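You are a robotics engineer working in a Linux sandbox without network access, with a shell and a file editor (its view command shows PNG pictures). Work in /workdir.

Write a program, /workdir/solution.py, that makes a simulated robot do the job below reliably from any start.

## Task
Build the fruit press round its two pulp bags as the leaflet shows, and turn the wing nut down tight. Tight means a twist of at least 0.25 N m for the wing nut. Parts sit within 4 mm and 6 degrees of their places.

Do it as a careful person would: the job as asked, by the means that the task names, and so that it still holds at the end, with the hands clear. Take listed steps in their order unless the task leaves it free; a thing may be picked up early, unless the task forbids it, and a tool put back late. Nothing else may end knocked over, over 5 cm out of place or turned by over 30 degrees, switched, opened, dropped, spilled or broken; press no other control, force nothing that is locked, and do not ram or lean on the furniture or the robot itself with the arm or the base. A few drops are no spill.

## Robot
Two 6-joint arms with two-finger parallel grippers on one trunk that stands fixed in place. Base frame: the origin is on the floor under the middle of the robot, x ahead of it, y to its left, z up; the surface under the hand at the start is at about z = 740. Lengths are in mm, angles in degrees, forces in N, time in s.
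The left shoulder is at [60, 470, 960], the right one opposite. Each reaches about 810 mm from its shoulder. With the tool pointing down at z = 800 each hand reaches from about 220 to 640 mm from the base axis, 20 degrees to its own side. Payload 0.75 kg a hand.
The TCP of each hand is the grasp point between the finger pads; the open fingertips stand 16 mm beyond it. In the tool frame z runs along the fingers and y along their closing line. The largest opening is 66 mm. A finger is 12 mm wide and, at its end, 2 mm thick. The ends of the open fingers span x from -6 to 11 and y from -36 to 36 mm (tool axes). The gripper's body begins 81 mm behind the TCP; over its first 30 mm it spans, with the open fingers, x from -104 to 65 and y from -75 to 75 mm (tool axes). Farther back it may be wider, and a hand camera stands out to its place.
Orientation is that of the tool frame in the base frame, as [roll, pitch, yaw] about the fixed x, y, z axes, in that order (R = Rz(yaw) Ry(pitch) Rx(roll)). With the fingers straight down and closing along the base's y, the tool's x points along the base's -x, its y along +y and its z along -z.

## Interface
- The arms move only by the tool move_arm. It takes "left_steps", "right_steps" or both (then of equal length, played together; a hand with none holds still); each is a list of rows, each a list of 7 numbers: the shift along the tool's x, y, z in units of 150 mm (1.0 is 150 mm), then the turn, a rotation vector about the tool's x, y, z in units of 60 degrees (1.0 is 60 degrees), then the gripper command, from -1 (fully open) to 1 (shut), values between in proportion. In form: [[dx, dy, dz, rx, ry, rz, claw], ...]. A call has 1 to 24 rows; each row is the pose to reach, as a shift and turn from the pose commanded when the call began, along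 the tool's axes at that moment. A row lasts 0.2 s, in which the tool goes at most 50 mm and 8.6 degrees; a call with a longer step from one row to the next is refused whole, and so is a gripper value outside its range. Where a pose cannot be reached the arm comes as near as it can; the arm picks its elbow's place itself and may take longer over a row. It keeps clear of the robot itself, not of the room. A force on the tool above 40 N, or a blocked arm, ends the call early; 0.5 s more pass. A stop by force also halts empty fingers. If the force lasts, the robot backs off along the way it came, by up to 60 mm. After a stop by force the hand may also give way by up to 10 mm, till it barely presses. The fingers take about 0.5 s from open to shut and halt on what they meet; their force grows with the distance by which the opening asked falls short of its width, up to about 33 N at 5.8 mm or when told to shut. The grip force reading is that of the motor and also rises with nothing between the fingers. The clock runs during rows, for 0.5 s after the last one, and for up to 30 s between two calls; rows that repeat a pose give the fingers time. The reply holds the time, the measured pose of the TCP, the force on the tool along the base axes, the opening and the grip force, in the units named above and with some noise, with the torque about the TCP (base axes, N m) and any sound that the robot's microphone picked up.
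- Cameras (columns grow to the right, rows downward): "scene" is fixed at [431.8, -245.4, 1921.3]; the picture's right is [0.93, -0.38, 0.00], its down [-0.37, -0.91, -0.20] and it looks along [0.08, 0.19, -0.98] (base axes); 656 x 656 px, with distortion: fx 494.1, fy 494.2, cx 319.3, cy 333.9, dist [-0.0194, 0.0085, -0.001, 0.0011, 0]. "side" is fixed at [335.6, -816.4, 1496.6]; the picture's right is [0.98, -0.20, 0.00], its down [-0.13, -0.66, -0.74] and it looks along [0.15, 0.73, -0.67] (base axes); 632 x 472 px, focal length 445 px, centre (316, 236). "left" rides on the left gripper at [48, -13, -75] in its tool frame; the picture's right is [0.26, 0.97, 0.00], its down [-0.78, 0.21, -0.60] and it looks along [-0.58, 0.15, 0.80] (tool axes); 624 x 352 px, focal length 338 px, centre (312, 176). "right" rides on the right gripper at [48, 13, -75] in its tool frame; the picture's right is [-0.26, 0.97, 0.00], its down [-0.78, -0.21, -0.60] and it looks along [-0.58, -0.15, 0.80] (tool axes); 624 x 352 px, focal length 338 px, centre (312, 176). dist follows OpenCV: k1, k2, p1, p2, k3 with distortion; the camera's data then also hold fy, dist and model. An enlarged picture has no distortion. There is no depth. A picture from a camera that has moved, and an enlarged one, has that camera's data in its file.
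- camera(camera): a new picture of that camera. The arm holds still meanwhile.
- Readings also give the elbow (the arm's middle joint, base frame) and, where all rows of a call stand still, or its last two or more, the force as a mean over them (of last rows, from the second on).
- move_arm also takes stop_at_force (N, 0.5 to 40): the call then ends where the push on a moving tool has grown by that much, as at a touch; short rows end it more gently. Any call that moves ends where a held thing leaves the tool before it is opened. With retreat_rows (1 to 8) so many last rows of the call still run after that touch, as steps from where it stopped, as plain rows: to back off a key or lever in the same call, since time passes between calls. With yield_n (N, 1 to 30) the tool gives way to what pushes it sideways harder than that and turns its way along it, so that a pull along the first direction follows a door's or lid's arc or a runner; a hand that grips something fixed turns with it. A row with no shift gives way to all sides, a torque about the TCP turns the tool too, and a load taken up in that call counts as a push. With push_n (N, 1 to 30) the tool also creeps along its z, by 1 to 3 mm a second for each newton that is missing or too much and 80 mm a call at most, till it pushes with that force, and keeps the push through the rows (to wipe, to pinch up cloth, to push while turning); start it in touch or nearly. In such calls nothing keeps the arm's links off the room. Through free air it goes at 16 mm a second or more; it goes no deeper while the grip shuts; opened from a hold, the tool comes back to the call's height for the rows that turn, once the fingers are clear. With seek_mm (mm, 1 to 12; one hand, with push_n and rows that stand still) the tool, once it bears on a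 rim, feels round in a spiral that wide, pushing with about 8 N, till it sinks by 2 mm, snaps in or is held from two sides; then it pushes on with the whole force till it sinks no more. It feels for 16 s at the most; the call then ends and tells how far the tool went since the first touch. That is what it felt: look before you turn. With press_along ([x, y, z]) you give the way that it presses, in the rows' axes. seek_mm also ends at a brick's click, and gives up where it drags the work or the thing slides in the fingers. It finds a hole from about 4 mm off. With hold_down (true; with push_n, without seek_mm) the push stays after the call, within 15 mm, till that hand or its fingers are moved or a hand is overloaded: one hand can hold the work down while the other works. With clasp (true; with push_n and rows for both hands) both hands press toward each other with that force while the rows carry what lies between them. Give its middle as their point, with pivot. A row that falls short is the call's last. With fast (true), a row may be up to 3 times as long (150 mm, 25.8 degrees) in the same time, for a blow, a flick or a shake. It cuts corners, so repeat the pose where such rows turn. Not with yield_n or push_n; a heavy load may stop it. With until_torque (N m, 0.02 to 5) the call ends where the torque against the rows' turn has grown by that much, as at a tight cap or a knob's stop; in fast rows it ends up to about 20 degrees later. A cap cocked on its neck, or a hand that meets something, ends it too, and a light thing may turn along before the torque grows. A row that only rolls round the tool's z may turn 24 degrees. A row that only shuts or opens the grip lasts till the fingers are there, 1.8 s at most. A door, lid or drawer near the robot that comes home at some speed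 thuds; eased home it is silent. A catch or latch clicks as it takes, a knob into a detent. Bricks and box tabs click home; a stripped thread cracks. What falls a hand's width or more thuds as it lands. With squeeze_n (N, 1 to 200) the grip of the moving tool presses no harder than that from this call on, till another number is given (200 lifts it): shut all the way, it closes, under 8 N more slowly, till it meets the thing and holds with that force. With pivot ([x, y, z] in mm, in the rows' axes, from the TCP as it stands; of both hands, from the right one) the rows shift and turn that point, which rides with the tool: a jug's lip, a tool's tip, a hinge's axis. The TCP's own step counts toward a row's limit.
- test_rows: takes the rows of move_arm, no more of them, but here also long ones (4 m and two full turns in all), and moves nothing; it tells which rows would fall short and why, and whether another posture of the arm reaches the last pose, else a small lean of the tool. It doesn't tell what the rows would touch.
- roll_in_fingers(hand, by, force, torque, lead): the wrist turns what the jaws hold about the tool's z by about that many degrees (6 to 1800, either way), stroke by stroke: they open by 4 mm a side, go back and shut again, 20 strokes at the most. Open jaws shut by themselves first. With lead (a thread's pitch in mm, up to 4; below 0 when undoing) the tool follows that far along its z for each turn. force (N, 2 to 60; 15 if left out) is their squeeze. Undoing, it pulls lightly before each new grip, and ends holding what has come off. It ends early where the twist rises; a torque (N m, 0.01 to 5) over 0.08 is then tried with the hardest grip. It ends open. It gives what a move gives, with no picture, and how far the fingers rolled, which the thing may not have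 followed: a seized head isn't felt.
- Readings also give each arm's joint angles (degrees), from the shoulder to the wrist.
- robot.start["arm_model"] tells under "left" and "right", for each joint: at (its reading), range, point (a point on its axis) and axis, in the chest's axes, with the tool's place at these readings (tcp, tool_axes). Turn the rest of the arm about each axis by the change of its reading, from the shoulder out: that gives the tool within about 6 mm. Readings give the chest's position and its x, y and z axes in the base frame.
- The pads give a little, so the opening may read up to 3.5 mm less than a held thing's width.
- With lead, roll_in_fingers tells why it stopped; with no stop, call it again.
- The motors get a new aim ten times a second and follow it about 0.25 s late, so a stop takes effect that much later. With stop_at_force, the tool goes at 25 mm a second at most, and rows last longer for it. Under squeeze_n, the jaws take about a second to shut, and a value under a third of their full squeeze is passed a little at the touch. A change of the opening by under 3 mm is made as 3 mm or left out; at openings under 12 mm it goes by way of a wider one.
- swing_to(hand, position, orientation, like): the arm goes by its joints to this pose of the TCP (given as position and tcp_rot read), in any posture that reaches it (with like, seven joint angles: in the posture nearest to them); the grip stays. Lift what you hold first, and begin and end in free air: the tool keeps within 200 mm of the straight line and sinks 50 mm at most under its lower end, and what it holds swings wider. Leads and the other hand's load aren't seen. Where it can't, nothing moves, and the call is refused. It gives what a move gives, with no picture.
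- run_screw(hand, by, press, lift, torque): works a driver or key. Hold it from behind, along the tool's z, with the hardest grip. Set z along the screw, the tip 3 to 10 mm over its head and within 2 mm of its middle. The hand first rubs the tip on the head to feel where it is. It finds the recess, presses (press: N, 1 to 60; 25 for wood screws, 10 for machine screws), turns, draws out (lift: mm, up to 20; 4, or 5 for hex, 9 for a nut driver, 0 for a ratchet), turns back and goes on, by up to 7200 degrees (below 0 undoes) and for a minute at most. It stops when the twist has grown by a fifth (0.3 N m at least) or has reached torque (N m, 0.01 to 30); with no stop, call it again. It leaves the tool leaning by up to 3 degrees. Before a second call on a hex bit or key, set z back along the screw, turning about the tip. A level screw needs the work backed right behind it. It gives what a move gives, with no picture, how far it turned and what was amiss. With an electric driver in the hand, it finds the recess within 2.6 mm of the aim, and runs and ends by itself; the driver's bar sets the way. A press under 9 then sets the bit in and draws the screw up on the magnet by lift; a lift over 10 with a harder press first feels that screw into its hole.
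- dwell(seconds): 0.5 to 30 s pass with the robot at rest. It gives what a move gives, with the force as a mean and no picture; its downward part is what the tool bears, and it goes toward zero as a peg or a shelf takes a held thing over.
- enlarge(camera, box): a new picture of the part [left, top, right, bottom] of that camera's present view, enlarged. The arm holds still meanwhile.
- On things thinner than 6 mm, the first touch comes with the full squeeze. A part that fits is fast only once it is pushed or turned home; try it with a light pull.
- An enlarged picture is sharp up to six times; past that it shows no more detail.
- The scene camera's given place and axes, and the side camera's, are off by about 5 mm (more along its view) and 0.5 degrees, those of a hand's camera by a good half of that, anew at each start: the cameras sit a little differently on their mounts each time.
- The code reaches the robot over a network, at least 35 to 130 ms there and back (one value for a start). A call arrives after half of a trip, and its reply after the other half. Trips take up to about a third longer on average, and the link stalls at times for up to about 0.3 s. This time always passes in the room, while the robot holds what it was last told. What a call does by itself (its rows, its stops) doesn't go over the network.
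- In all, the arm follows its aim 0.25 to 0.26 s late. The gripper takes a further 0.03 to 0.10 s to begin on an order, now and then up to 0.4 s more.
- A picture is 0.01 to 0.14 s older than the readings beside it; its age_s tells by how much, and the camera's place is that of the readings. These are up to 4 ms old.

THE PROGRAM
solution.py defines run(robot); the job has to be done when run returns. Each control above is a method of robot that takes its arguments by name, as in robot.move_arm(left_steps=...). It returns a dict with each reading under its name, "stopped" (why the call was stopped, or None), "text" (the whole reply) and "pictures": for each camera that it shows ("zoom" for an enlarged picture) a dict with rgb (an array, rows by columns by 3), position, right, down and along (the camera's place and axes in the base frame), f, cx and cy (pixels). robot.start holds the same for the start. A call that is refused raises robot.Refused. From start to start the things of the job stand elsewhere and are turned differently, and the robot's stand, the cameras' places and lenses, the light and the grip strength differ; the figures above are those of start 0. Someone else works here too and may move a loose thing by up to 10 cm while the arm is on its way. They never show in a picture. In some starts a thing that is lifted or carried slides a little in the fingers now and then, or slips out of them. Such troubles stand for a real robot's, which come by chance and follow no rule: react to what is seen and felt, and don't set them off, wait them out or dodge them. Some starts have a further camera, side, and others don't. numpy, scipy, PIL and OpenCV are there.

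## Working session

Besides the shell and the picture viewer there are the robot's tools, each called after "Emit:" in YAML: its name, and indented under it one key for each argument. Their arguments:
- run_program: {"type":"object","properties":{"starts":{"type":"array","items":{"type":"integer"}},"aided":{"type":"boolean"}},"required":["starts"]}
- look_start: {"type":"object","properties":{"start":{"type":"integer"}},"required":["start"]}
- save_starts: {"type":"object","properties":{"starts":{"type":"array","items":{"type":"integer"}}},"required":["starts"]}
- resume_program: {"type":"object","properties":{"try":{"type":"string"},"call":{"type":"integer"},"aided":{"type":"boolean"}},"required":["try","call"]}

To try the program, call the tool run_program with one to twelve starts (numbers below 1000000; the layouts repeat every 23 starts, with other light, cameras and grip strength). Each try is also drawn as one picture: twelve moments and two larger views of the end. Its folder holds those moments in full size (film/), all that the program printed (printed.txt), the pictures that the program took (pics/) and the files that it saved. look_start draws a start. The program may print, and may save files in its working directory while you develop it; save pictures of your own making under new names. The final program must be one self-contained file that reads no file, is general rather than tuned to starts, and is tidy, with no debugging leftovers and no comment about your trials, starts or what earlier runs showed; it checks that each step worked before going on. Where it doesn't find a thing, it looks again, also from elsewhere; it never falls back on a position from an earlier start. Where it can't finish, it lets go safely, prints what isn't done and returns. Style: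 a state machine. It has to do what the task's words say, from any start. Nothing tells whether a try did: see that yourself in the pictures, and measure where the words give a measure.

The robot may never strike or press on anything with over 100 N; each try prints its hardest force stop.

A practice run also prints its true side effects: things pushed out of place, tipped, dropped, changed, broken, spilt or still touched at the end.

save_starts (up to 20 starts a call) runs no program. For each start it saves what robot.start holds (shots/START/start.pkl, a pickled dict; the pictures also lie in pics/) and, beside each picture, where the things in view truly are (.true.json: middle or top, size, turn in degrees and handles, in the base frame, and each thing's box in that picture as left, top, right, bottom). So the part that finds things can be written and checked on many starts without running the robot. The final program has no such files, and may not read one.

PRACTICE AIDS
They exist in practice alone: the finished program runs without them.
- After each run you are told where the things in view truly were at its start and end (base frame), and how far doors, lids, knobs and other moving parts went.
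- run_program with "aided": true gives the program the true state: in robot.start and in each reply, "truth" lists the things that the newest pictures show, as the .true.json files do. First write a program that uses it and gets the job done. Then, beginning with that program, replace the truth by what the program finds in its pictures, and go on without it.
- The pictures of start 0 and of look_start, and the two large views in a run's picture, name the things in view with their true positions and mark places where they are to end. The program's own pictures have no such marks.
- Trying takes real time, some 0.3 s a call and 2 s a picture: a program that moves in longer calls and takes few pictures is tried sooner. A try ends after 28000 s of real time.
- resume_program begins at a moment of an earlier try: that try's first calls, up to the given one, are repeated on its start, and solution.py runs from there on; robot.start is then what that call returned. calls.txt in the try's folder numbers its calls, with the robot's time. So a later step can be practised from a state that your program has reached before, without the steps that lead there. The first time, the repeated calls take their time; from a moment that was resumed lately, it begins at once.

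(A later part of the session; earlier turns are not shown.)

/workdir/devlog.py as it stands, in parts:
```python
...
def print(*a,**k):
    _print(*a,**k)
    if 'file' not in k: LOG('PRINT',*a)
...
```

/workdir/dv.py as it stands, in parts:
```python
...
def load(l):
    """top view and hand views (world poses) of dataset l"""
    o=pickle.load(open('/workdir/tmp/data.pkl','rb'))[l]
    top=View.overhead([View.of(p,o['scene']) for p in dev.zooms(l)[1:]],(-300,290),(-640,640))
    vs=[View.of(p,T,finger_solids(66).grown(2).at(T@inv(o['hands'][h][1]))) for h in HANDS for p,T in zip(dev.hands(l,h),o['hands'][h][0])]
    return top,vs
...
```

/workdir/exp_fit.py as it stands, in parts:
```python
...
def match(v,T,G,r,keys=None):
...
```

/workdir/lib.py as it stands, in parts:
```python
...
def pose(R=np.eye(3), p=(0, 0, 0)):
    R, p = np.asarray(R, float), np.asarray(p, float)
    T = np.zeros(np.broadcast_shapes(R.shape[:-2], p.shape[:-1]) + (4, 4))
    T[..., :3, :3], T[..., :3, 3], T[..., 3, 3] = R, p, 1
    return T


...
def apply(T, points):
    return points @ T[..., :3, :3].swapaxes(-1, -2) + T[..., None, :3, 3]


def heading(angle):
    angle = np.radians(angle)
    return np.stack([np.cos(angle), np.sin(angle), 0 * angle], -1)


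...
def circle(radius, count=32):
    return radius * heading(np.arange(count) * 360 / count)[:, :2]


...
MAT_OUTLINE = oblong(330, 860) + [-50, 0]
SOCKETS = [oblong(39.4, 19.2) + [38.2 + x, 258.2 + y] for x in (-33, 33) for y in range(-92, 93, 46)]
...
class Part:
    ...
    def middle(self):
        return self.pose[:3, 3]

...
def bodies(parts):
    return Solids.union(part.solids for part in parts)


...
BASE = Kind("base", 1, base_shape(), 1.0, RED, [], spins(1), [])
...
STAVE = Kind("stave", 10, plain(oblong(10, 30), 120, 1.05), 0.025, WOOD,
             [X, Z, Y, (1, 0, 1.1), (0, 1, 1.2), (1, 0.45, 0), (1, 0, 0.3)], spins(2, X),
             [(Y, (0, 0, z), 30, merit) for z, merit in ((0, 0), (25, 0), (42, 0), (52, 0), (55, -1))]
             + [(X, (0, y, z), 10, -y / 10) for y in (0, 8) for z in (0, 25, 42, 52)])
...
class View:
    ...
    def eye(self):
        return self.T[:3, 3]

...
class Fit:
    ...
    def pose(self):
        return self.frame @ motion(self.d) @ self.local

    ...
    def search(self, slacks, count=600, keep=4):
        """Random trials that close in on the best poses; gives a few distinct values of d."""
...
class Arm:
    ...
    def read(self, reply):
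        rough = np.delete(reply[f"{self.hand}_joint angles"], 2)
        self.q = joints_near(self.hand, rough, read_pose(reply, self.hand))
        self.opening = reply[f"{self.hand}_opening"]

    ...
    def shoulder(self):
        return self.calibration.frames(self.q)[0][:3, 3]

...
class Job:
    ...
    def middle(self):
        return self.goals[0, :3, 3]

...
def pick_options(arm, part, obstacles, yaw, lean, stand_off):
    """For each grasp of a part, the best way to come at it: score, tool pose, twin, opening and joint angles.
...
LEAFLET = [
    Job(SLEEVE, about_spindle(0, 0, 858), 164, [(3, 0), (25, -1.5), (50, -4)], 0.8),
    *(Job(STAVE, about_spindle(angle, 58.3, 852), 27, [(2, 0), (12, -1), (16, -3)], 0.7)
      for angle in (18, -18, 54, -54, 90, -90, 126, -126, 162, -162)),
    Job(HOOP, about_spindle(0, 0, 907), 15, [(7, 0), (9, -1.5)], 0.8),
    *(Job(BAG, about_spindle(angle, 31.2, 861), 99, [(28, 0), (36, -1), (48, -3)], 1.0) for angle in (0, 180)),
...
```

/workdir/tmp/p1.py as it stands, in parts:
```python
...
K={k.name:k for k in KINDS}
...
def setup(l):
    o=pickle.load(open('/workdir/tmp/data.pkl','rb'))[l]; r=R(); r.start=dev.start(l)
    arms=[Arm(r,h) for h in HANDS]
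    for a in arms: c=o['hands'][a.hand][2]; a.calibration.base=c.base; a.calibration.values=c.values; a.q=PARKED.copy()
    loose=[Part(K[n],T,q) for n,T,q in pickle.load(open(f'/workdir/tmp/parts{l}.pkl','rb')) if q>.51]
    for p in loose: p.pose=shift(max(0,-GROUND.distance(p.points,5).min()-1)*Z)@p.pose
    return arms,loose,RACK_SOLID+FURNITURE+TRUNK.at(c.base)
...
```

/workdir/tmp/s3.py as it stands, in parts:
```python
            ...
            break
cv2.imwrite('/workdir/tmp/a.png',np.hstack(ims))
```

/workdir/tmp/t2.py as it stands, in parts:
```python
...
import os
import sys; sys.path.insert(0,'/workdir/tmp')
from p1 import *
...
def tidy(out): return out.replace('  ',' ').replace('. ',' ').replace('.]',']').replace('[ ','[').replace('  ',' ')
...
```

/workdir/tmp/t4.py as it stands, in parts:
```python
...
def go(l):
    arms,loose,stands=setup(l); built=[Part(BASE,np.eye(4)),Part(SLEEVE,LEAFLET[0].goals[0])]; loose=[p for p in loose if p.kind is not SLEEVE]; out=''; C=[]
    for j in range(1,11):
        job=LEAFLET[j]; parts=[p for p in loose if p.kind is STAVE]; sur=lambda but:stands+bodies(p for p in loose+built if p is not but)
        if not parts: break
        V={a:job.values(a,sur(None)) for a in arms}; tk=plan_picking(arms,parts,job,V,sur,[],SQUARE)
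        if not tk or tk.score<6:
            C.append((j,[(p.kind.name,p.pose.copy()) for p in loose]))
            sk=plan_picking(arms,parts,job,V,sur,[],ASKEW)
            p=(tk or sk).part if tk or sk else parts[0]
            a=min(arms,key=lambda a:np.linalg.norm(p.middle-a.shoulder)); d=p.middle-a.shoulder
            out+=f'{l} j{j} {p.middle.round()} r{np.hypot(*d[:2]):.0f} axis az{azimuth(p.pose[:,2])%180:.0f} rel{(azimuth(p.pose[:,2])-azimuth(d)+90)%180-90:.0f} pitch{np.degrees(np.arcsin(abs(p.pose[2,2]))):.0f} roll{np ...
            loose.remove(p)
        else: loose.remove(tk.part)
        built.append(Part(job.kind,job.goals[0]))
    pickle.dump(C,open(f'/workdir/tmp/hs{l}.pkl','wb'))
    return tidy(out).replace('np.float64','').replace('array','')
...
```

```bash
cd /workdir && cat > tmp/t5.py <<'EOF'
import sys,os; sys.path.insert(0,'/workdir/tmp')
from t2 import *
def draw(l):
    arms,_,stands=setup(l); C=pickle.load(open(f'/workdir/tmp/hs{l}.pkl','rb')); j,L=[c for c in C if c[0]>6][0]
    im=np.full((400,400,3),255,np.uint8); s=.62
    P=lambda p:np.c_[200-(p[:,1]-180)*s,230-(p[:,0]+40)*s*1.0]
    def poly(p,c,t=1): cv2.polylines(im,[(cv2.convexHull(P(np.array(p)).astype(np.float32))[:,0]*16).astype(np.int32)],True,c,t,cv2.LINE_AA,4)
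    poly(MAT_OUTLINE,(150,150,150)); poly(circle(106,30),(0,0,200)); poly(circle(68,30),(0,0,200))
    for a in (60,180,300): poly(circle(11,8)+92*heading(a)[:2],(0,0,200))
    for o in SOCKETS: poly(o,(0,0,0))
    for n,T in L:
        p=Part(K[n],T); poly(apply(T,p.kind.corners),(200,0,0) if n=='stave' else (0,150,0),2 if n=='stave' else 1)
    for a in arms:
        c=P(a.shoulder[None])[0]; cv2.circle(im,tuple(c.astype(int).tolist()),int(600*s),(0,180,255),1)
    cv2.putText(im,str(l),(5,20),0,.7,(0,0,0),2); return im
ims=[draw(l) for l in (0,1,2,4,5,7,8,14,15,17,18,22)]
cv2.imwrite('/workdir/tmp/a.png',np.vstack([np.hstack(ims[i:i+4]) for i in (0,4,8)]))
EOF
timeout 200 ./py tmp/t5.py
```

```text
(no output)
```

View /workdir/tmp/a.png

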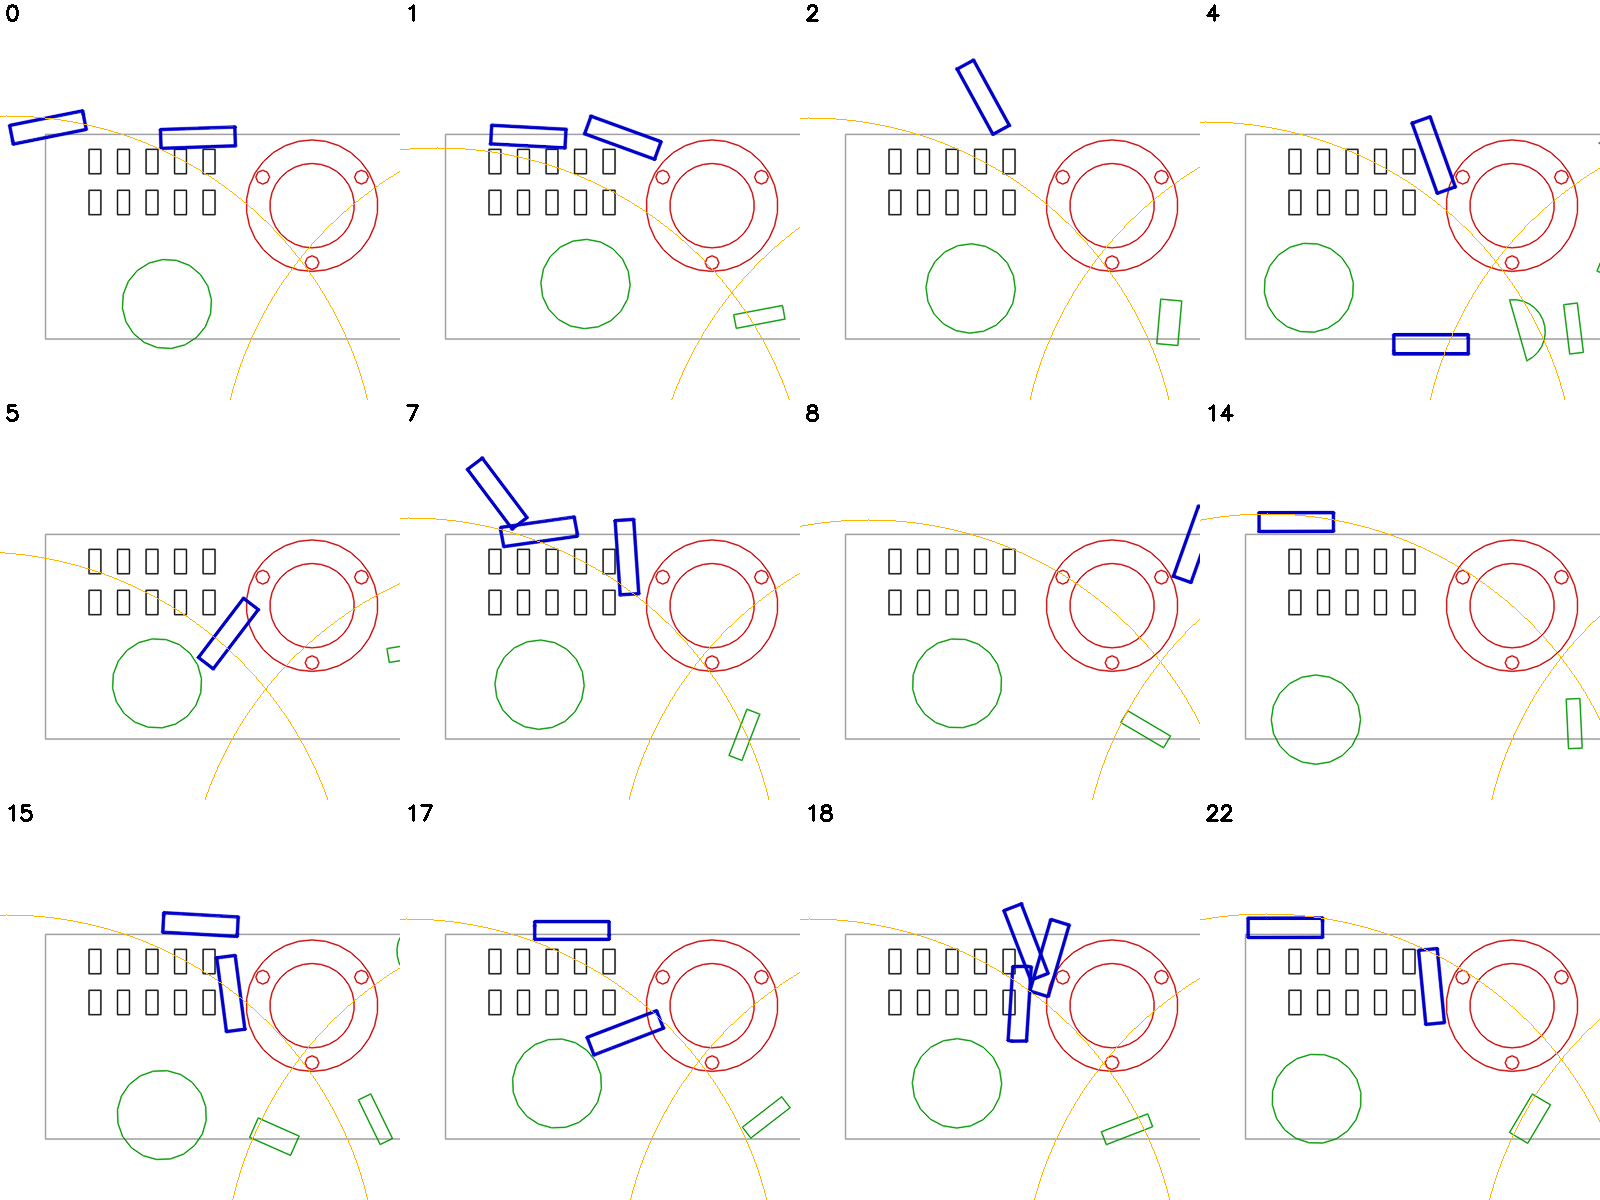

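```bash
cd /workdir && cat > tmp/k2.py <<'EOF'
import glob,re,numpy as np
for f in sorted(glob.glob('/workdir/runs/0[12][0-9]_start*/log.txt')):
    L=open(f).read().split('\n')
    for i,l in enumerate(L):
        m=re.search(r'PICK stave take stave\[(.*?)\].*w(\d+) pad(\[.*?\]) dir(\[.*?\]).* score (\S+) skew (\d+)',l)
        if not m: continue
        blk=[]
        for k in L[i+1:i+60]:
            if re.match(r'\d+s c\d+ u\d+ [A-Z_]{3,} ',k): nx=k; break
            blk.append(k)
        jaw=[re.search(r'-> (\S+)',k).group(1) for k in blk if re.search(r'jaws . 0 ',k)]
        fit=[re.sub(r'\s+',' ',k[k.index(' q'):k.index(' at')]) for k in blk if 'look_in_hand' in k]
        if int(m.group(6))>=20 or 'get hold' in nx:
            print(f.split('/')[-2][1:].replace('_start',':'),re.sub(r'\s+',' ',m.group(1)),'w'+m.group(2),m.group(4).replace(' ',''),'sk',m.group(6),'jaw',jaw,re.sub(r'views \[.*?\] ','',' '.join(fit)),' '.join(nx.split()[3:])[:60])
EOF
python tmp/k2.py
```

```text
19:38 132. 300. 753. w30 [0.09,-0.6,-0.79] sk 35 jaw []  PRINT PICK: a pose is out of the left arm's reach
19:46 110. 184. 758. w30 [0.26,-0.42,-0.87] sk 26 jaw ['34.9']  q0.70 d [-0.2 0.4 -2.9 -0.4 41.7 1.7] CARRY stave
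19:50 -253. 155. 748. w30 [-0.19,-0.02,-0.98] sk 0 jaw ['17.2']  PRINT PICK: the left hand did not get hold of the stave
19:50  81. 127. 758. w30 [0.64,-0.07,-0.76] sk 26 jaw ['30.0']  q0.67 d [ 1.7 0.3 -2.8 -5.7 0.6 -8. ] CARRY stave
19:50 -224. 131. 753. w30 [0.04,0.55,-0.83] sk 27 jaw ['30.0']  q0.79 d [ -3.2 0.8 0.8 7.3 -16.3 -1.5] CARRY stave
24:40 124. 227. 756. w30 [0.14,-0.17,-0.98] sk 0 jaw ['11.3']  PRINT PICK: the left hand did not get hold of the stave
24:47 132. 460. 749. w30 [0.34,-0.29,-0.9] sk 26 jaw ['29.4']  q0.73 d [-4.4 -0.9 0.9 2.3 -1.2 -0.5] EXAMINE stave
24:47 160. 274. 746. w30 [0.43,-0.27,-0.86] sk 26 jaw ['29.1']  q0.72 d [-1.2 -0.8 0.9 -0.3 -2.3 1.1] EXAMINE stave
24:48 175. 208. 745. w30 [0.5,0.01,-0.87] sk 26 jaw ['29.0']  q0.70 d [-5.9 -0.4 0.7 -0.3 1.2 1. ] EXAMINE stave
24:61 132. 188. 748. w30 [0.09,-0.47,-0.88] sk 29 jaw []  PRINT PICK: the stave lies otherwise than it seemed
24:73  81. 127. 757. w30 [0.64,-0.07,-0.77] sk 26 jaw ['29.7']  q0.78 d [ 5.4 -0. -0.9 -9. 1.8 -5.3] EXAMINE stave
24:73 -223. 131. 754. w30 [-0.07,-0.7,-0.71] sk 27 jaw ['32.9']  STOPPED move_arm stopped in row 3 (left hand): the held thin
24:73 -231. 131. 748. w30 [-0.03,0.55,-0.83] sk 29 jaw []  PRINT PICK: the right hand meets something on its way to the
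24:73 -233. 132. 749. w30 [-0.04,-0.29,-0.95] sk 26 jaw []  PRINT PICK: the left hand meets something on its way to the 
24:73 -234. 132. 746. w30 [-0.08,0.76,-0.64] sk 35 jaw []  PRINT PICK: the right hand meets something on its way to the
25:105 128. 528. 746. w30 [0.43,0.07,-0.9] sk 35 jaw []  PRINT PICK: the left hand meets something on its way to the 
25:110 102. 139. 757. w30 [0.63,-0.06,-0.78] sk 24 jaw []  PRINT PICK: the stave is not where it was
25:110 179. 149. 757. w30 [0.62,-0.09,-0.78] sk 26 jaw []  PRINT PICK: the stave is not where it was
25:114 125. 366. 752. w30 [0.13,0.48,-0.87] sk 35 jaw ['0.0']  PRINT PICK: the left hand did not get hold of the stave
25:99  78. 138. 757. w30 [0.5,-0.18,-0.85] sk 24 jaw ['30.2']  q0.61 d [ 0.2 -0.2 -1.3 -4.6 16.2 0.4] CARRY stave
25:99 119. 279. 755. w30 [0.17,-0.76,-0.63] sk 26 jaw ['29.3']  q0.69 d [-2. -0.1 0.8 2.6 2.6 2.6] EXAMINE stave
26:1 123. 332. 760. w30 [0.21,-0.3,-0.93] sk 0 jaw ['11.5']  PRINT PICK: the left hand did not get hold of the stave
26:4 -222. 132. 761. w30 [-0.2,0.18,-0.96] sk 0 jaw ['0.0']  PRINT PICK: the right hand did not get hold of the stave
26:4 -255. 262. 744. w30 [-0.34,-0.41,-0.84] sk 29 jaw []  STOPPED move_arm stopped in row 2 (left hand): the force on 
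26:4 -248. 362. 745. w30 [-0.28,-0.2,-0.94] sk 26 jaw []  STOPPED move_arm stopped in row 2 (left hand): the force on 
```

```bash
cd /workdir && ./lg 26 19 58 260 | grep -v "cam \|cal \|survey\|swing\|pan q" | awk '/SURVEY/{s=1} /CHOOSE/{s=0} !s' | cut -c1-190 | head -90
```

```text
73s c58 LAYOUT 19 [array([0.,189.,812]),array([169.,-342.,767])]
73s c58 CHOOSE stave 
73s c58 PICK stave take stave[0 189 812] left w10 pad[-0 -8 52] dir[0.01,-0.76,-0.64] q[17 36 87 64 55 -108] way[-1 53 45] then None score 20.5 skew 0
89s c59 jaws l 20 -> 19.6 force 0.0
93s c61 glide l 1mm miss [-1.4 3.1 2.4] F [-5 0 2] open 19.6
93s c62 fit1 close_in stave q0.74 views [25] d [-0.2 -0.2 2.2 -0.1 -0.1 -1.9] at [-0.2 188.8 814.2]
95s c63 glide l 38mm miss [-1.6 -0.5 0.1] F [-7 2 1] open 19.6
95s c64 fit2 close_in stave q0.80 views [25,26] d [-0.2 0.9 2.9 -0.3 -0.2 -1.7] at [-0.2 189.9 814.9]
97s c65 glide l 34mm miss [-0.2 -1 -0.4] F [-8 4 1] open 19.6
98s c66 jaws l 0 -> 9.2 force 21.3
100s c67 STOPPED move_arm stopped in row 6 (left hand): the force on the tool passed its limit at 40 N (the readings are from after the stop); the commanded pose is now the measured one [([0
101s c68 STOPPED move_arm stopped in row 4 (left hand): the held thing left the tool; the commanded pose is now the measured one [([0.03,0.1,-0.08],[4.9,-1.3,1.0]),([-0.01,-0.02,-0.02],[-0.3
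101s c68 PRINT PICK: the left arm stopped: stopped in row 4 (left hand): the held thing left the tool; the commanded pose is now the measured one
101s c68 RECOVER stave 
127s c94 CHOOSE stave 
127s c94 PICK stave take stave[-1 189 812] left w10 pad[0 0 52] dir[0.02,-0.33,-0.94] q[27 36 74 23 59 -72] way[-1 23 66] then right score 18.0 skew 0
142s c95 jaws l 20 -> 20.0 force 0.0
146s c97 glide l 2mm miss [2 1.3 2.5] F [11 -6 1] open 20.0
146s c98 fit3 close_in stave q0.70 views [40] d [0.3 -0.3 1.4 -0.4 0.2 -0.6] at [-0.7 189 813.6]
148s c99 glide l 37mm miss [1 0.6 -1.4] F [2 0 3] open 20.0
148s c100 fit4 close_in stave q0.71 views [40,41] d [-0.8 0.4 2.6 -0.2 1.1 -1 ] at [-1.8 189.8 814.9]
149s c101 glide l 4mm miss [-0.7 -0.2 0.2] F [-10 4 0] open 20.0
150s c102 glide l 36mm miss [-0.1 0.7 -0.9] F [1 -1 3] open 20.0
152s c103 jaws l 0 -> 9.2 force 20.5
153s c104 STOPPED move_arm stopped in row 5 (left hand): the held thing left the tool; the commanded pose is now the measured one [([0.11,0.16,-0.05],[7.5,-2.5,1.0]),([0.02,-0.04,-0.02],[-0.
153s c104 WORK LOOSE True [13.9 192.3 856.4]
155s c105 glide l 89mm miss [3.5 -2.2 19.4] F [-2 -0 -4] open 0.0
155s c105 PRINT PICK: the stave has left the left hand
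155s c105 RECOVER stave 
185s c131 CHOOSE stave 
185s c131 NUDGE stave nudge side stave[1 208 807] left tip[14 171 840] dir[0.0,0.0,-1.0] stroke[-20 3 0] to[-11 210 807] score 3.7
185s c131 jaws l 0 -> 0.0 force 16.8
204s c133 glide l 7mm miss [0.6 1.7 1.3] F [-13 9 -4] open 0.0
204s c134 fit5 close_in stave q0.33 views [55] d [9.6 4.3 1.6 4.2 -4.8 -1.7] at [10.2 212.1 809.1]
206s c135 glide l 41mm miss [-2.8 -0.3 -4.8] F [-3 2 -0] open 0.0
206s c136 fit6 close_in stave q0.27 views [55,56] d [21.6 4.1 4.3 -1.1 -3.8 -11.5] at [22.2 211.9 811.7]
206s c136 PRINT NUDGE: the stave is not where it was
206s c136 RECOVER stave 
209s c138 glide l 71mm miss [0.2 0.1 1.3] F [11 -7 -0] open 0.0
270s c194 CHOOSE stave 
270s c194 PICK stave take stave[-1 189 812] left w30 pad[0 0 52] dir[0.2,-0.0,-0.98] q[35 37 71 -4 61 37] way[-14 0 69] then right score 17.8 skew 0
285s c195 jaws l 40 -> 40.0 force 0.0
289s c197 glide l 1mm miss [0.1 -0 0.9] F [0 -0 3] open 40.0
289s c198 fit7 close_in stave q0.78 views [80] d [-0.7 0.5 1.8 0.3 0.6 0.2] at [-1.5 189 813.9]
291s c199 glide l 35mm miss [0.2 2.1 -1.2] F [-0 -0 3] open 40.0
291s c200 fit8 close_in stave q0.83 views [80,81] d [-1 0.3 2.3 0.3 0.6 0 ] at [-1.8 188.9 814.5]
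292s c201 glide l 4mm miss [0.5 -0.1 0.7] F [-1 2 -4] open 40.0
294s c202 glide l 36mm miss [0.2 2 -0.5] F [-0 -1 3] open 40.0
295s c203 glide l 3mm miss [-0.9 -0.6 -0.4] F [2 -1 -1] open 40.0
296s c204 jaws l 0 -> 29.0 force 20.7
298s c205 STOPPED move_arm stopped in row 5 (left hand): the held thing left the tool; the commanded pose is now the measured one [([0.04,0.14,0.01],[0.8,-0.6,1.1]),([0.03,0.01,0.04],[0.2,-0
298s c205 WORK LOOSE True [-2.6 188.5 868.3]
300s c206 glide l 83mm miss [1.6 -2.8 13 ] F [-10 6 -4] open 0.0
300s c206 PRINT PICK: the stave has left the left hand
300s c206 RECOVER stave 
328s c232 CHOOSE stave 
328s c232 PICK stave take stave[-0 199 810] left w10 pad[0 0 52] dir[-0.08,-0.41,-0.91] q[26 41 69 30 64 -83] way[6 29 64] then None score 22.6 skew 0
343s c233 jaws l 20 -> 20.0 force 0.2
348s c235 glide l 3mm miss [-0.5 -3.1 0.9] F [0 -0 -1] open 20.0
348s c236 fit9 close_in stave q0.66 views [95] d [-5.6 -2.9 1.3 9.8 4.7 2.7] at [-6.1 196.6 811.1]
350s c237 glide l 43mm miss [-2.2 -1.4 1.8] F [-12 6 -1] open 20.0
350s c238 fit10 close_in stave q0.58 views [95,96] d [-7.1 5.9 8.5 -3.1 3.9 8.7] at [-7.6 205.3 818.3]
351s c239 glide l 28mm miss [3 0.9 1.8] F [12 -4 -1] open 20.0
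352s c240 glide l 4mm miss [-0.5 -2.1 1.2] F [7 -3 1] open 20.0
354s c241 glide l 38mm miss [1 -2.5 -1.7] F [2 0 2] open 20.0
355s c242 glide l 3mm miss [-0.3 0.3 -1.2] F [11 -5 -2] open 20.0
356s c243 jaws l 0 -> 10.1 force 21.1
359s c244 STOPPED move_arm stopped in row 7 (left hand): the held thing left the tool; the commanded pose is now the measured one [([0.1,0.13,-0.11],[5.0,-1.7,0.9]),([-0.01,-0.02,-0.01],[0.0
360s c245 glide l* 4mm miss [1.1 -1.3 3.1] F [0 -2 -4] open 0.0
360s c245 PRINT PICK: what the left hand took does not come up
360s c245 RECOVER stave 
```

```bash
cd /workdir && sed -n 100,208p src/40_arm_model.py; sed -n 1,60p src/25_parts.py
```

```text
    bend under weight, and the camera's seat on the hand.
    """
    SIGMAS = np.array([11, 11, 4, 0.5, 0.5, 0.9, 0.6, 0.6, 0.8, 3.5, 2.2, 4.5, 0.02, 0.03, 0.1, 0.1,
                       3, 3, 3, 0.35, 0.35, 0.35])
    SCATTER = spread([0.35] * 3 + [0.08] * 3)

    def __init__(self, hand, mount):
        self.hand, self.base, self.given_mount = hand, np.eye(4), mount
        self.values = np.zeros(len(self.SIGMAS))
        self.covariance = spread(self.SIGMAS)
        self.sightings = []

    def placement(self, values):
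        shoulder = shift((60, 470 * SIDE[self.hand], 960))
        return self.base @ shoulder @ motion(values[..., :6]) @ inv(shoulder)

    def bend(self, q, values):
        softness = np.zeros(values.shape[:-1] + (6,))
        softness[..., 1:5] = values[..., 12:16]
        return values[..., 6:12] + softness * (gravity(self.hand, q) - [0, 7, 4, 0, 0, 0])

    @property
    def mount(self):
        return self.given_mount @ motion(self.values[16:])

    def frames(self, q):
        placement = self.placement(self.values)
        return [placement @ T for T in links(self.hand, q + self.bend(q, self.values))]

    def tool(self, q):
        return self.frames(q)[-1]

    def joints(self, T):
        """The readings (two wrist postures) at which the tool has the world pose T; NaN where it cannot."""
        q = inverse(self.hand, inv(self.placement(self.values)) @ T)
        q = (q - self.bend(q, self.values) + 180) % 360 - 180
        return np.where(((q > LOWEST) & (q < HIGHEST)).all(-1, keepdims=True), q, np.nan)

    def camera(self, q):
        """The camera's poses at the readings q, and how they change with each unknown."""
        values = self.values + 1e-3 * np.vstack([np.zeros(len(self.values)), np.eye(len(self.values))])[:, None]
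        T = (self.placement(values) @ forward(self.hand, q + self.bend(q, values))
             @ self.given_mount @ motion(values[..., 16:]))
        return T[0], twist(inv(T[0]) @ T[1:]).transpose(1, 2, 0) / 1e-3

    def expect(self, q):
        """The camera's pose at the readings q, with its covariance."""
        T, J = self.camera(q[None])
        return T[0], J[0] @ self.covariance @ J[0].T + self.SCATTER

    def learn(self, q, T, information):
        weight = information @ np.linalg.inv(np.eye(6) + self.SCATTER @ information)
        self.sightings = self.sightings[:10] + self.sightings[10:][-40:] + [(q, T, weight)]
        readings, found, weights = map(np.array, zip(*self.sightings))
        prior = np.linalg.inv(spread(self.SIGMAS))
        for step in range(3):
            T, J = self.camera(readings)
            error = twist(inv(T) @ found)[..., None]
            misfit = error.swapaxes(1, 2) @ weights @ error
            weighted = J.swapaxes(1, 2) @ weights / (1 + misfit * (step > 0) / 20)
            self.covariance = np.linalg.inv((weighted @ J).sum(0) + prior)
            self.values = self.values + self.covariance @ ((weighted @ error).sum(0)[:, 0] - prior @ self.values)


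# ---------------------------------------------------------------- the hands' shape

# The outline of a finger: for each z, from and to which x it goes and its outer face beyond the pad's.
FINGER = np.array([(16, 0.5, 10.5, 2), (0, -6, 11.5, 9), (-35, -19, 17, 23), (-62, -27, 28, 26), (-78, -20, 22, 26)])
FINGER_SLANT = 0.085
PAD = np.array([5.5, 0, 11])


def finger_points(zs, across):
    """Points on the inner and outer face of the finger on the +y side, with the jaws shut."""
    low, high, outer = (np.interp(-zs, -FINGER[:, 0], FINGER[:, i]) for i in (1, 2, 3))
    return np.array([(x, y, z) for z, a, b, o in zip(zs, low, high, outer)
                     for x in np.linspace(a, b, across) for y in (FINGER_SLANT * (16 - z), o)])


FINGER_SOLID = Solids.union(Solids.hull(finger_points(FINGER[i:i + 2, 0], 2)) for i in range(len(FINGER) - 1))
HAND_SOLID = Solids.union([Solids.box((-33, 30), (-75, 75), (-106, -78)), Solids.box((-104, -33), (-22, 22), (-130, -85)),
                           Solids.box((-36, 30), (-38, 38), (-215, -106)), Solids.box((25, 65), (-25, 25), (-92, -69))])
FOREARM_SOLID = Solids.box((0, FOREARM + 20), (-32, 32), (-32, 32))
UPPER_ARM_SOLID = Solids.box((-40, 80), (-45, 45), (-60, UPPER_ARM + 30))


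def finger_solids(opening):
    finger = FINGER_SOLID.at(shift(opening / 2 * Y))
    return finger + finger.at(np.diag([1.0, -1, 1, 1]))


def fill_hand():
    """Balls that fill a gripper with a margin: x, y, z, radius and the side of the jaw that they ride on."""
    dots = np.vstack([finger_points(np.array([16, 10, 3, -5.0]), 2), finger_points(np.array([-14, -24, -34.0]), 3),
                      finger_points(np.array([-46, -58, -70.0]), 4)])
    balls = [(x, side * y, z, 0.5 + 0.05 * (16 - z), side) for x, y, z in dots for side in (1, -1)]
    balls += [(x, y, -92, 21, 0) for x in (-17, 14) for y in np.linspace(-63, 63, 7)]
    balls += [(x, y, z, 22, 0) for x, z in ((-89, -99), (-92, -117), (-70, -107)) for y in (-9, 9)]
    balls += [(53, y, -80, 18, 0) for y in (-13, 13)]
    return np.array(balls + [(-45, 0, -116, 22, 0), (-5, 0, -120, 33, 0), (0, 0, -155, 47, 0), (0, 0, -195, 41, 0)])


HAND_BALLS = fill_hand()
FOREARM_BALLS = np.array([(x, 0, 0, 38) for x in range(0, 281, 40)], float)


def hand_points(tools, opening):
    """The middles of a gripper's balls, for tool poses and openings."""
    return apply(tools, HAND_BALLS[:, :3] + np.multiply.outer(opening / 2, np.outer(HAND_BALLS[:, 4], Y)))


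# ---------------------------------------------------------------- the parts

class Kind:
    """A sort of part, in a frame about its middle whose z is up in the finished press.

    shape: its convex pieces and its visible edges. weight: in kg. tint: ranges of redness and yellowness
    next to wood. rests: the directions that may point up. twins: the turns that leave it as it is.
    pinches: where the jaws can take it, each as closing line, middle, width and merit; the fingers
    may lean about the closing line by any multiple of lean. contrast: how clearly its edges show.
    """

    def __init__(self, name, count, shape, weight, tint, rests, twins, pinches, lean=10, contrast=1.0):
        self.name, self.count, self.weight, self.pinches = name, count, weight, pinches
        self.lean, self.contrast = lean, contrast
        self.tint, self.twins = np.array(tint), np.array(twins)
        pieces, self.edges = shape
        self.solids = Solids.union(map(Solids.hull, pieces))
        self.core = self.solids.grown(-0.8 if len(pieces) > 1 else -3.5)
        self.points, self.normals = skin(pieces, 240)
        self.corners = np.unique(np.concatenate(pieces), axis=0)
        self.outline = np.vstack([self.corners, self.edges.points[::max(1, len(self.edges) // 44)]])
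        self.dots = np.vstack([self.outline, self.points[::2]])
        self.rests = [self.resting(unit(up)) for up in rests]

    def resting(self, up):
        """The pose in which the part lies on the mat with that side up."""
        R = Rotation.align_vectors([Z], [up])[0].as_matrix()
        return pose(R, (MAT - (self.corners @ up).min()) * Z)

    def matches(self, view, points):
        """Which of the points show this kind's colour in a view."""
        tints = view.colours(points)[:, None, 1:] - view.wood
        return ((tints > self.tint[:, ::2]) & (tints < self.tint[:, 1::2])).all(2).any(1)


class Part:
    def __init__(self, kind, T, quality=1.0):
        self.kind, self.pose, self.quality = kind, T, quality

    @property
    def solids(self):
        return self.kind.solids.at(self.pose)

    @property
    def core(self):
        return self.kind.core.at(self.pose)

    @property
    def edges(self):
        return self.kind.edges.at(self.pose)

    @property
    def middle(self):
        return self.pose[:3, 3]

    @property
    def points(self):
        return apply(self.pose, np.vstack([self.kind.points, self.kind.edges.points]))
```

```bash
cd /workdir && cat > tmp/t6.py <<'EOF'
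"""which skews give picks for the hard staves"""
import sys,os; sys.path.insert(0,'/workdir/tmp')
from t2 import *
def go(l):
    arms,_,stands=setup(l); C=pickle.load(open(f'/workdir/tmp/hs{l}.pkl','rb')); C=[c for c in C if c[0]>6]; out=''
    if not C: return ''
    j,L=C[0]; loose=[Part(K[n],T) for n,T in L]; built=[Part(BASE,np.eye(4))]+[Part(x.kind,x.goals[0]) for x in LEAFLET[:9]]
    sur=lambda but:stands+bodies(p for p in loose+built if p is not but)
    for p in [p for p in loose if p.kind is STAVE]:
        out+=f'{l} {p.middle.round()} roll{np.degrees(np.arcsin(abs(p.pose[2,1]))):.0f}:'
        for lean in (0,12,-12):
          out+=f' |L{lean}'
          for yaw in (0,13,-13,26,-26,38,-38,46,-46):
            best=-np.inf
            for a in arms:
                if np.linalg.norm(p.middle-a.shoulder)>830: continue
                s=pick_options(a,p,sur(p),yaw,lean,3)[0].max()+.12*abs(yaw)+.2*abs(lean); best=max(best,s)
            if np.isfinite(best): out+=f' {yaw}:{best:.1f}'
        out+='\n'
    return tidy(out)
if __name__=='__main__':
    from multiprocessing import Pool
    for o in Pool(2).imap(go,list(map(int,sys.argv[1:])) or range(23)): print(o,end='',flush=True)
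EOF
time timeout 570 ./py tmp/t6.py 0 1 2 4 5 7 8 14 15 17 18 22
```

```text
0 [110 184 757] roll2: |L0 13:0.1 26:0.5 38:0.2 46:-0.1 |L12 46:-1.9 |L-12 13:-0.5 26:-0.0 38:0.2 46:-0.3
0 [126 426 753] roll33: |L0 0:0.5 -13:4.7 -26:4.7 -38:2.0 |L12 |L-12 0:3.7 13:4.7 -13:4.8 26:4.7 -26:4.8 38:2.7 -38:3.5 -46:0.9
1 [110 144 757] roll1: |L0 |L12 |L-12
1 [111 296 757] roll0: |L0 38:-0.8 46:-1.0 -46:-1.3 |L12 |L-12 38:-0.1 46:-1.1
2 [175 208 745] roll1: |L0 -26:-0.6 -38:0.2 -46:-1.5 |L12 -38:-0.1 -46:-1.1 |L-12 -38:-1.0 -46:-1.4
4 [82 126 758] roll5: |L0 -26:1.3 -38:-0.2 -46:-0.5 |L12 -13:0.7 -26:1.9 -38:1.4 -46:-0.4 |L-12 -26:-0.1 -38:-0.2 -46:-0.6
4 [-224 131 752] roll31: |L0 |L12 |L-12
5 [-45 135 757] roll0: |L0 0:4.8 13:3.6 -13:3.6 26:3.1 -26:4.0 38:2.0 -38:2.5 46:0.2 -46:0.9 |L12 0:4.8 13:4.4 -13:4.7 26:2.2 -26:3.7 38:-0.2 -38:1.2 |L-12 0:4.8 13:3.8 -13:4.7 26:0.2 -26:3.8 -38:1.2 -46:-1.0
7 [181 347 746] roll1: |L0 -13:2.3 -26:2.3 -38:1.2 -46:-0.2 |L12 0:-0.9 -13:0.4 -26:2.2 -38:1.2 -46:-0.4 |L-12 -26:-0.5 -38:0.9 -46:-1.2
7 [78 137 757] roll0: |L0 -13:1.5 -26:1.2 -38:-0.0 -46:-0.8 |L12 0:1.8 -13:2.6 -26:1.8 -38:0.5 |L-12 -26:0.6 -38:0.2 -46:-0.8
7 [119 279 756] roll26: |L0 26:2.6 38:0.9 46:0.5 |L12 13:-0.9 26:2.1 38:0.1 |L-12 26:2.2 38:0.4 46:2.5
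8 [99 -133 758] roll1: |L0 |L12 |L-12
14 [135 348 745] roll1: |L0 |L12 |L-12
15 [20 131 757] roll0: |L0 -38:-0.4 -46:-3.3 |L12 -38:-1.7 -46:-4.4 |L-12 -38:0.1
15 [131 180 752] roll25: |L0 |L12 |L-12
17 [-44 140 757] roll2: |L0 0:4.8 13:3.6 -13:3.6 26:3.4 -26:3.2 38:2.0 -38:1.7 46:0.9 -46:0.2 |L12 0:2.7 13:4.3 -13:0.6 26:3.9 38:1.9 46:0.8 |L-12 0:4.5 13:4.7 -13:2.3 26:4.0 -26:0.4 38:2.3 46:1.5
17 [121 226 754] roll44: |L0 |L12 |L-12
18 [77 101 766] roll7: |L0 |L12 |L-12
18 [103 139 758] roll0: |L0 -26:-0.9 -38:-1.2 -46:-1.7 |L12 -26:1.1 -38:0.3 -46:-1.3 |L-12 -38:-1.0
18 [3 149 771] roll39: |L0 26:0.2 38:-0.4 46:-1.3 |L12 |L-12 0:3.9 13:4.1 -13:1.6 26:4.8 38:4.7 46:4.4
22 [31 130 757] roll1: |L0 38:-2.2 -38:0.2 -46:0.3 |L12 -38:0.4 |L-12 -38:-0.5 -46:1.0
22 [126 366 753] roll28: |L0 |L12 38:-0.3 -38:-1.1 -46:-1.2 |L-12
real	0m50.843s
user	1m23.775s
sys	0m8.647s
```

```bash
cd /workdir && for s in 16 17 10 9 19 1 15 7; do tail -1 runs/026_start$s/log.txt; tail -1 runs/026_start$s/printed.txt; stat -c '%y' runs/026_start$s/log.txt runs/026_start$s/start.pkl | cut -c12-19 | tr '\n' ' '; echo; done; ls runs | grep -i resum | head
```

```text
317s c208 u62 {'move_arm': 353, 'enlarge': 57, 'swing_to': 9, 'camera': 43}
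time 317 calls 208 pics 76 cpu 62
05:01:10 04:50:38 
341s c236 u125 {'move_arm': 401, 'enlarge': 53, 'swing_to': 7, 'camera': 59}
time 341 calls 236 pics 89 cpu 125
05:04:36 04:50:38 
318s c237 u64 {'move_arm': 319, 'enlarge': 67, 'swing_to': 12, 'camera': 44}
time 318 calls 237 pics 91 cpu 64
05:02:33 04:51:58 
506s c356 u91 {'move_arm': 524, 'enlarge': 106, 'swing_to': 26, 'camera': 61}
time 506 calls 356 pics 140 cpu 91
05:07:53 04:52:00 
610s c429 u173 {'move_arm': 575, 'enlarge': 121, 'swing_to': 19, 'camera': 86, 'dwell': 28}
time 610 calls 429 pics 172 cpu 173
05:11:09 04:52:01 
755s c489 u331 {'move_arm': 796, 'enlarge': 178, 'swing_to': 44, 'camera': 73, 'dwell': 17}
time 755 calls 489 pics 197 cpu 331
05:19:05 04:51:15 
808s c637 u156 {'move_arm': 873, 'enlarge': 150, 'swing_to': 28, 'camera': 146, 'dwell': 52}
time 808 calls 637 pics 246 cpu 156
05:16:33 04:50:36 
802s c580 u184 {'move_arm': 910, 'enlarge': 156, 'swing_to': 31, 'camera': 110, 'dwell': 2}
time 802 calls 580 pics 211 cpu 184
05:17:50 04:51:15 
```

```bash
cd /workdir && for s in 7 17; do echo == $s; W=200 ./st 26 $s; done; cat tmp/n1.py
```

```text
== 7
6s c3 SURVEY sleeve 
66s c58 NUDGE side stave[181 347 745] left tip[162 299 745] dir[0.37,0.05,-0.93] stroke[-1 20 0] to[184 363 745] score -0.2
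114s c72 SURVEY stave 
138s c97 NUDGE side stave[178 373 746] left tip[209 419 747] dir[0.6,-0.35,-0.72] stroke[18 -36 -0] to[186 353 745] score -1.7
181s c116 SURVEY stave 
207s c143 NUDGE side stave[182 341 747] left tip[191 367 751] dir[0.46,-0.3,-0.84] stroke[9 -39 -0] to[189 303 745] score 2.8
248s c155 SURVEY stave 
277s c181 PICK stave[188 308 746] left w30 pad[3 -0 26] dir[0.49,0.06,-0.87] q[20 58 58 -20 38 36] then right score 9.1 skew 0
294s c192 HAND_OVER stave[-140 -46 1000] right w30 pad[0 -0 -52] dir[-0.49,0.86,0.14] q[25 51 66 100 98 -20] then None score 4.7 skew 0
317s c212 PUT [55 18 852] drop 2 q[50 46 73 71 -34 -52] score 3.8
355s c245 NUDGE top stave[118 279 757] left tip[100 235 764] dir[0.54,-0.0,-0.84] stroke[63 14 0] to[157 290 757] score -2.3
377s c255 STOPPED row 5 (left hand): the force on the tool passed its limit at 41 N (the readings are from after the stop)
377s c255 PRINT NUDGE: the left arm stopped: stopped in row 5 (left hand): the force on the tool passed its limit at 41 N (the readings are from after the stop)
380s c257 SURVEY stave 
409s c285 NUDGE top stave[118 279 757] left tip[103 225 763] dir[0.27,-0.47,-0.84] stroke[40 -3 -0] to[138 274 757] score -8.1
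432s c296 SURVEY stave 
454s c321 PICK stave[141 282 751] left w30 pad[3 0 -53] dir[0.14,-0.43,-0.89] q[7 56 60 31 55 -62] then right score 8.0 skew 0
482s c334 HAND_OVER stave[-140 94 920] right w10 pad[0 0 0] dir[-0.17,0.98,-0.03] q[42 47 83 -65 -63 -5] then None score 4.8 skew 0
507s c353 PUT [55 -18 852] drop 2 q[31 51 49 35 53 -49] score 4.7
552s c401 NUDGE side bag[174 -351 762] right tip[114 -343 759] dir[0.48,0.26,-0.84] stroke[62 19 0] to[229 -349 760] score 2.2
580s c414 SURVEY bag 
612s c441 NUDGE TIP bag[224 -347 761] right tip[202 -343 791] dir[0.52,-0.09,-0.85] stroke[-83 15 -0] to[166 -337 780] score 13.0
629s c449 SURVEY bag 
653s c474 PICK bag[170 -336 783] right w39 pad[0 -0 -31] dir[0.25,0.52,-0.82] q[-1 61 42 39 66 -94] then left score 3.0 skew 12
681s c488 HAND_OVER bag[-185 94 920] left w38 pad[-0 15 31] dir[-0.16,-0.97,-0.2] q[29 26 124 103 70 69] then None score 1.1 skew 0
706s c506 PUT [31 0 861] drop 36 q[29 48 56 87 58 -97] score 1.1
761s c549 ADJUST top bag[28 -5 862] right tip[18 -44 912] dir[0.28,0.25,-0.93] stroke[1 6 -0] to[30 1 862] score 0.8
796s c578 ADJUST top bag[33 3 861] left tip[33 29 911] dir[0.39,-0.38,-0.84] stroke[-1 -3 -0] to[32 -0 861] score 2.7
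== 17
5s c3 SURVEY sleeve 
74s c58 NUDGE side stave[-44 140 757] left tip[-30 180 758] dir[0.0,0.0,-1.0] stroke[-38 -53 -0] to[-69 89 757] score 7.0
130s c77 SURVEY stave 
154s c102 PICK stave[-198 18 757] left w30 pad[0 0 52] dir[-0.42,-0.49,-0.76] q[54 53 73 47 56 -107] then right score 11.4 skew 0
183s c113 HAND_OVER stave[-140 12 1000] right w30 pad[0 -0 -52] dir[0.21,0.69,-0.69] q[55 16 85 23 36 -71] then None score 4.7 skew 0
206s c131 HAND_OVER stave[-185 -58 920] left w10 pad[0 0 52] dir[0.56,-0.35,-0.75] q[79 34 76 137 -47 120] then None score 4.8 skew 0
230s c150 PUT [55 18 852] drop 2 q[34 47 58 58 37 -73] score 4.6
235s c151 REFUSED swing_to it found no way there; nothing moved
265s c178 PICK stave[-97 84 757] left w30 pad[3 -0 42] dir[0.0,-0.02,-1.0] q[54 47 73 -2 59 -115] then right score 10.8 skew 0
284s c190 HAND_OVER stave[-185 12 920] right w10 pad[0 -0 -25] dir[0.35,0.91,-0.22] q[50 22 123 153 45 91] then None score 5.0 skew 0
304s c207 PUT [55 -18 852] drop 2 q[27 50 74 109 50 53] score 4.9
341s c236 PRINT Not done: tighten the wing nut
from rs import *
import re
for d in sorted(glob.glob('/workdir/runs/02[1-5]_*')):
    try: L=open(d+'/log.txt').read().split('\n'); S=pickle.load(open(d+'/states.pkl','rb'))
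    except: continue
    keys=list(S); out=[]
    for l in L:
        m=re.match(r'\d+s c(\d+) u\d+ NUDGE \w+ nudge (\w+) (\w+)\[(.*?)\] .*stroke\[(.*?)\] to\[(.*?)\]',l)
        if not m: continue
        c=int(m.group(1)); A=lambda s:np.array(s.split(),float); at,st,to=A(m.group(4)),A(m.group(5)),A(m.group(6)); kind=m.group(3)
        if (c,'NUDGE') not in S: continue
        i=keys.index((c,'NUDGE'))
        if i+1<len(keys) and keys[i+1][1]=='RECOVER': out.append(f'{m.group(2)}:{kind[:3]}:trouble'); continue
        nx=[k for k in keys[i+1:] if k[1]=='CHOOSE']
        if not nx: continue
        T0=min((T for n,T,q in S[keys[i]]['loose'] if n==kind),key=lambda T:np.linalg.norm(T[:3,3]-at))
        c1=[T for n,T,q in S[nx[0]]['loose'] if n==kind]
        if not c1: continue
        T1=min(c1,key=lambda T:np.linalg.norm(T[:3,3]-(at+to)/2))
        form=('R' if T0[2,0]<-.7 else 'F' if T0[2,0]>.7 else 'S') if kind=='bag' else ''
        rotn=(azimuth(T1[:,2])-azimuth(T0[:,2])+90)%180-90
        if m.group(2)=='TIP': out.append(f'TIP{form}:{"up" if abs(T1[2,2])>.9 else "no"}')
        else: out.append(f'{m.group(2)}:{kind[:3]}{form}:{np.linalg.norm(to-at):.0f}>{np.linalg.norm((T1[:3,3]-at)[:2]):.0f}/{rotn:.0f}')
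    if out: print(d[14:],int(d.split('start')[1])%23,' '.join(out[:12]))
```

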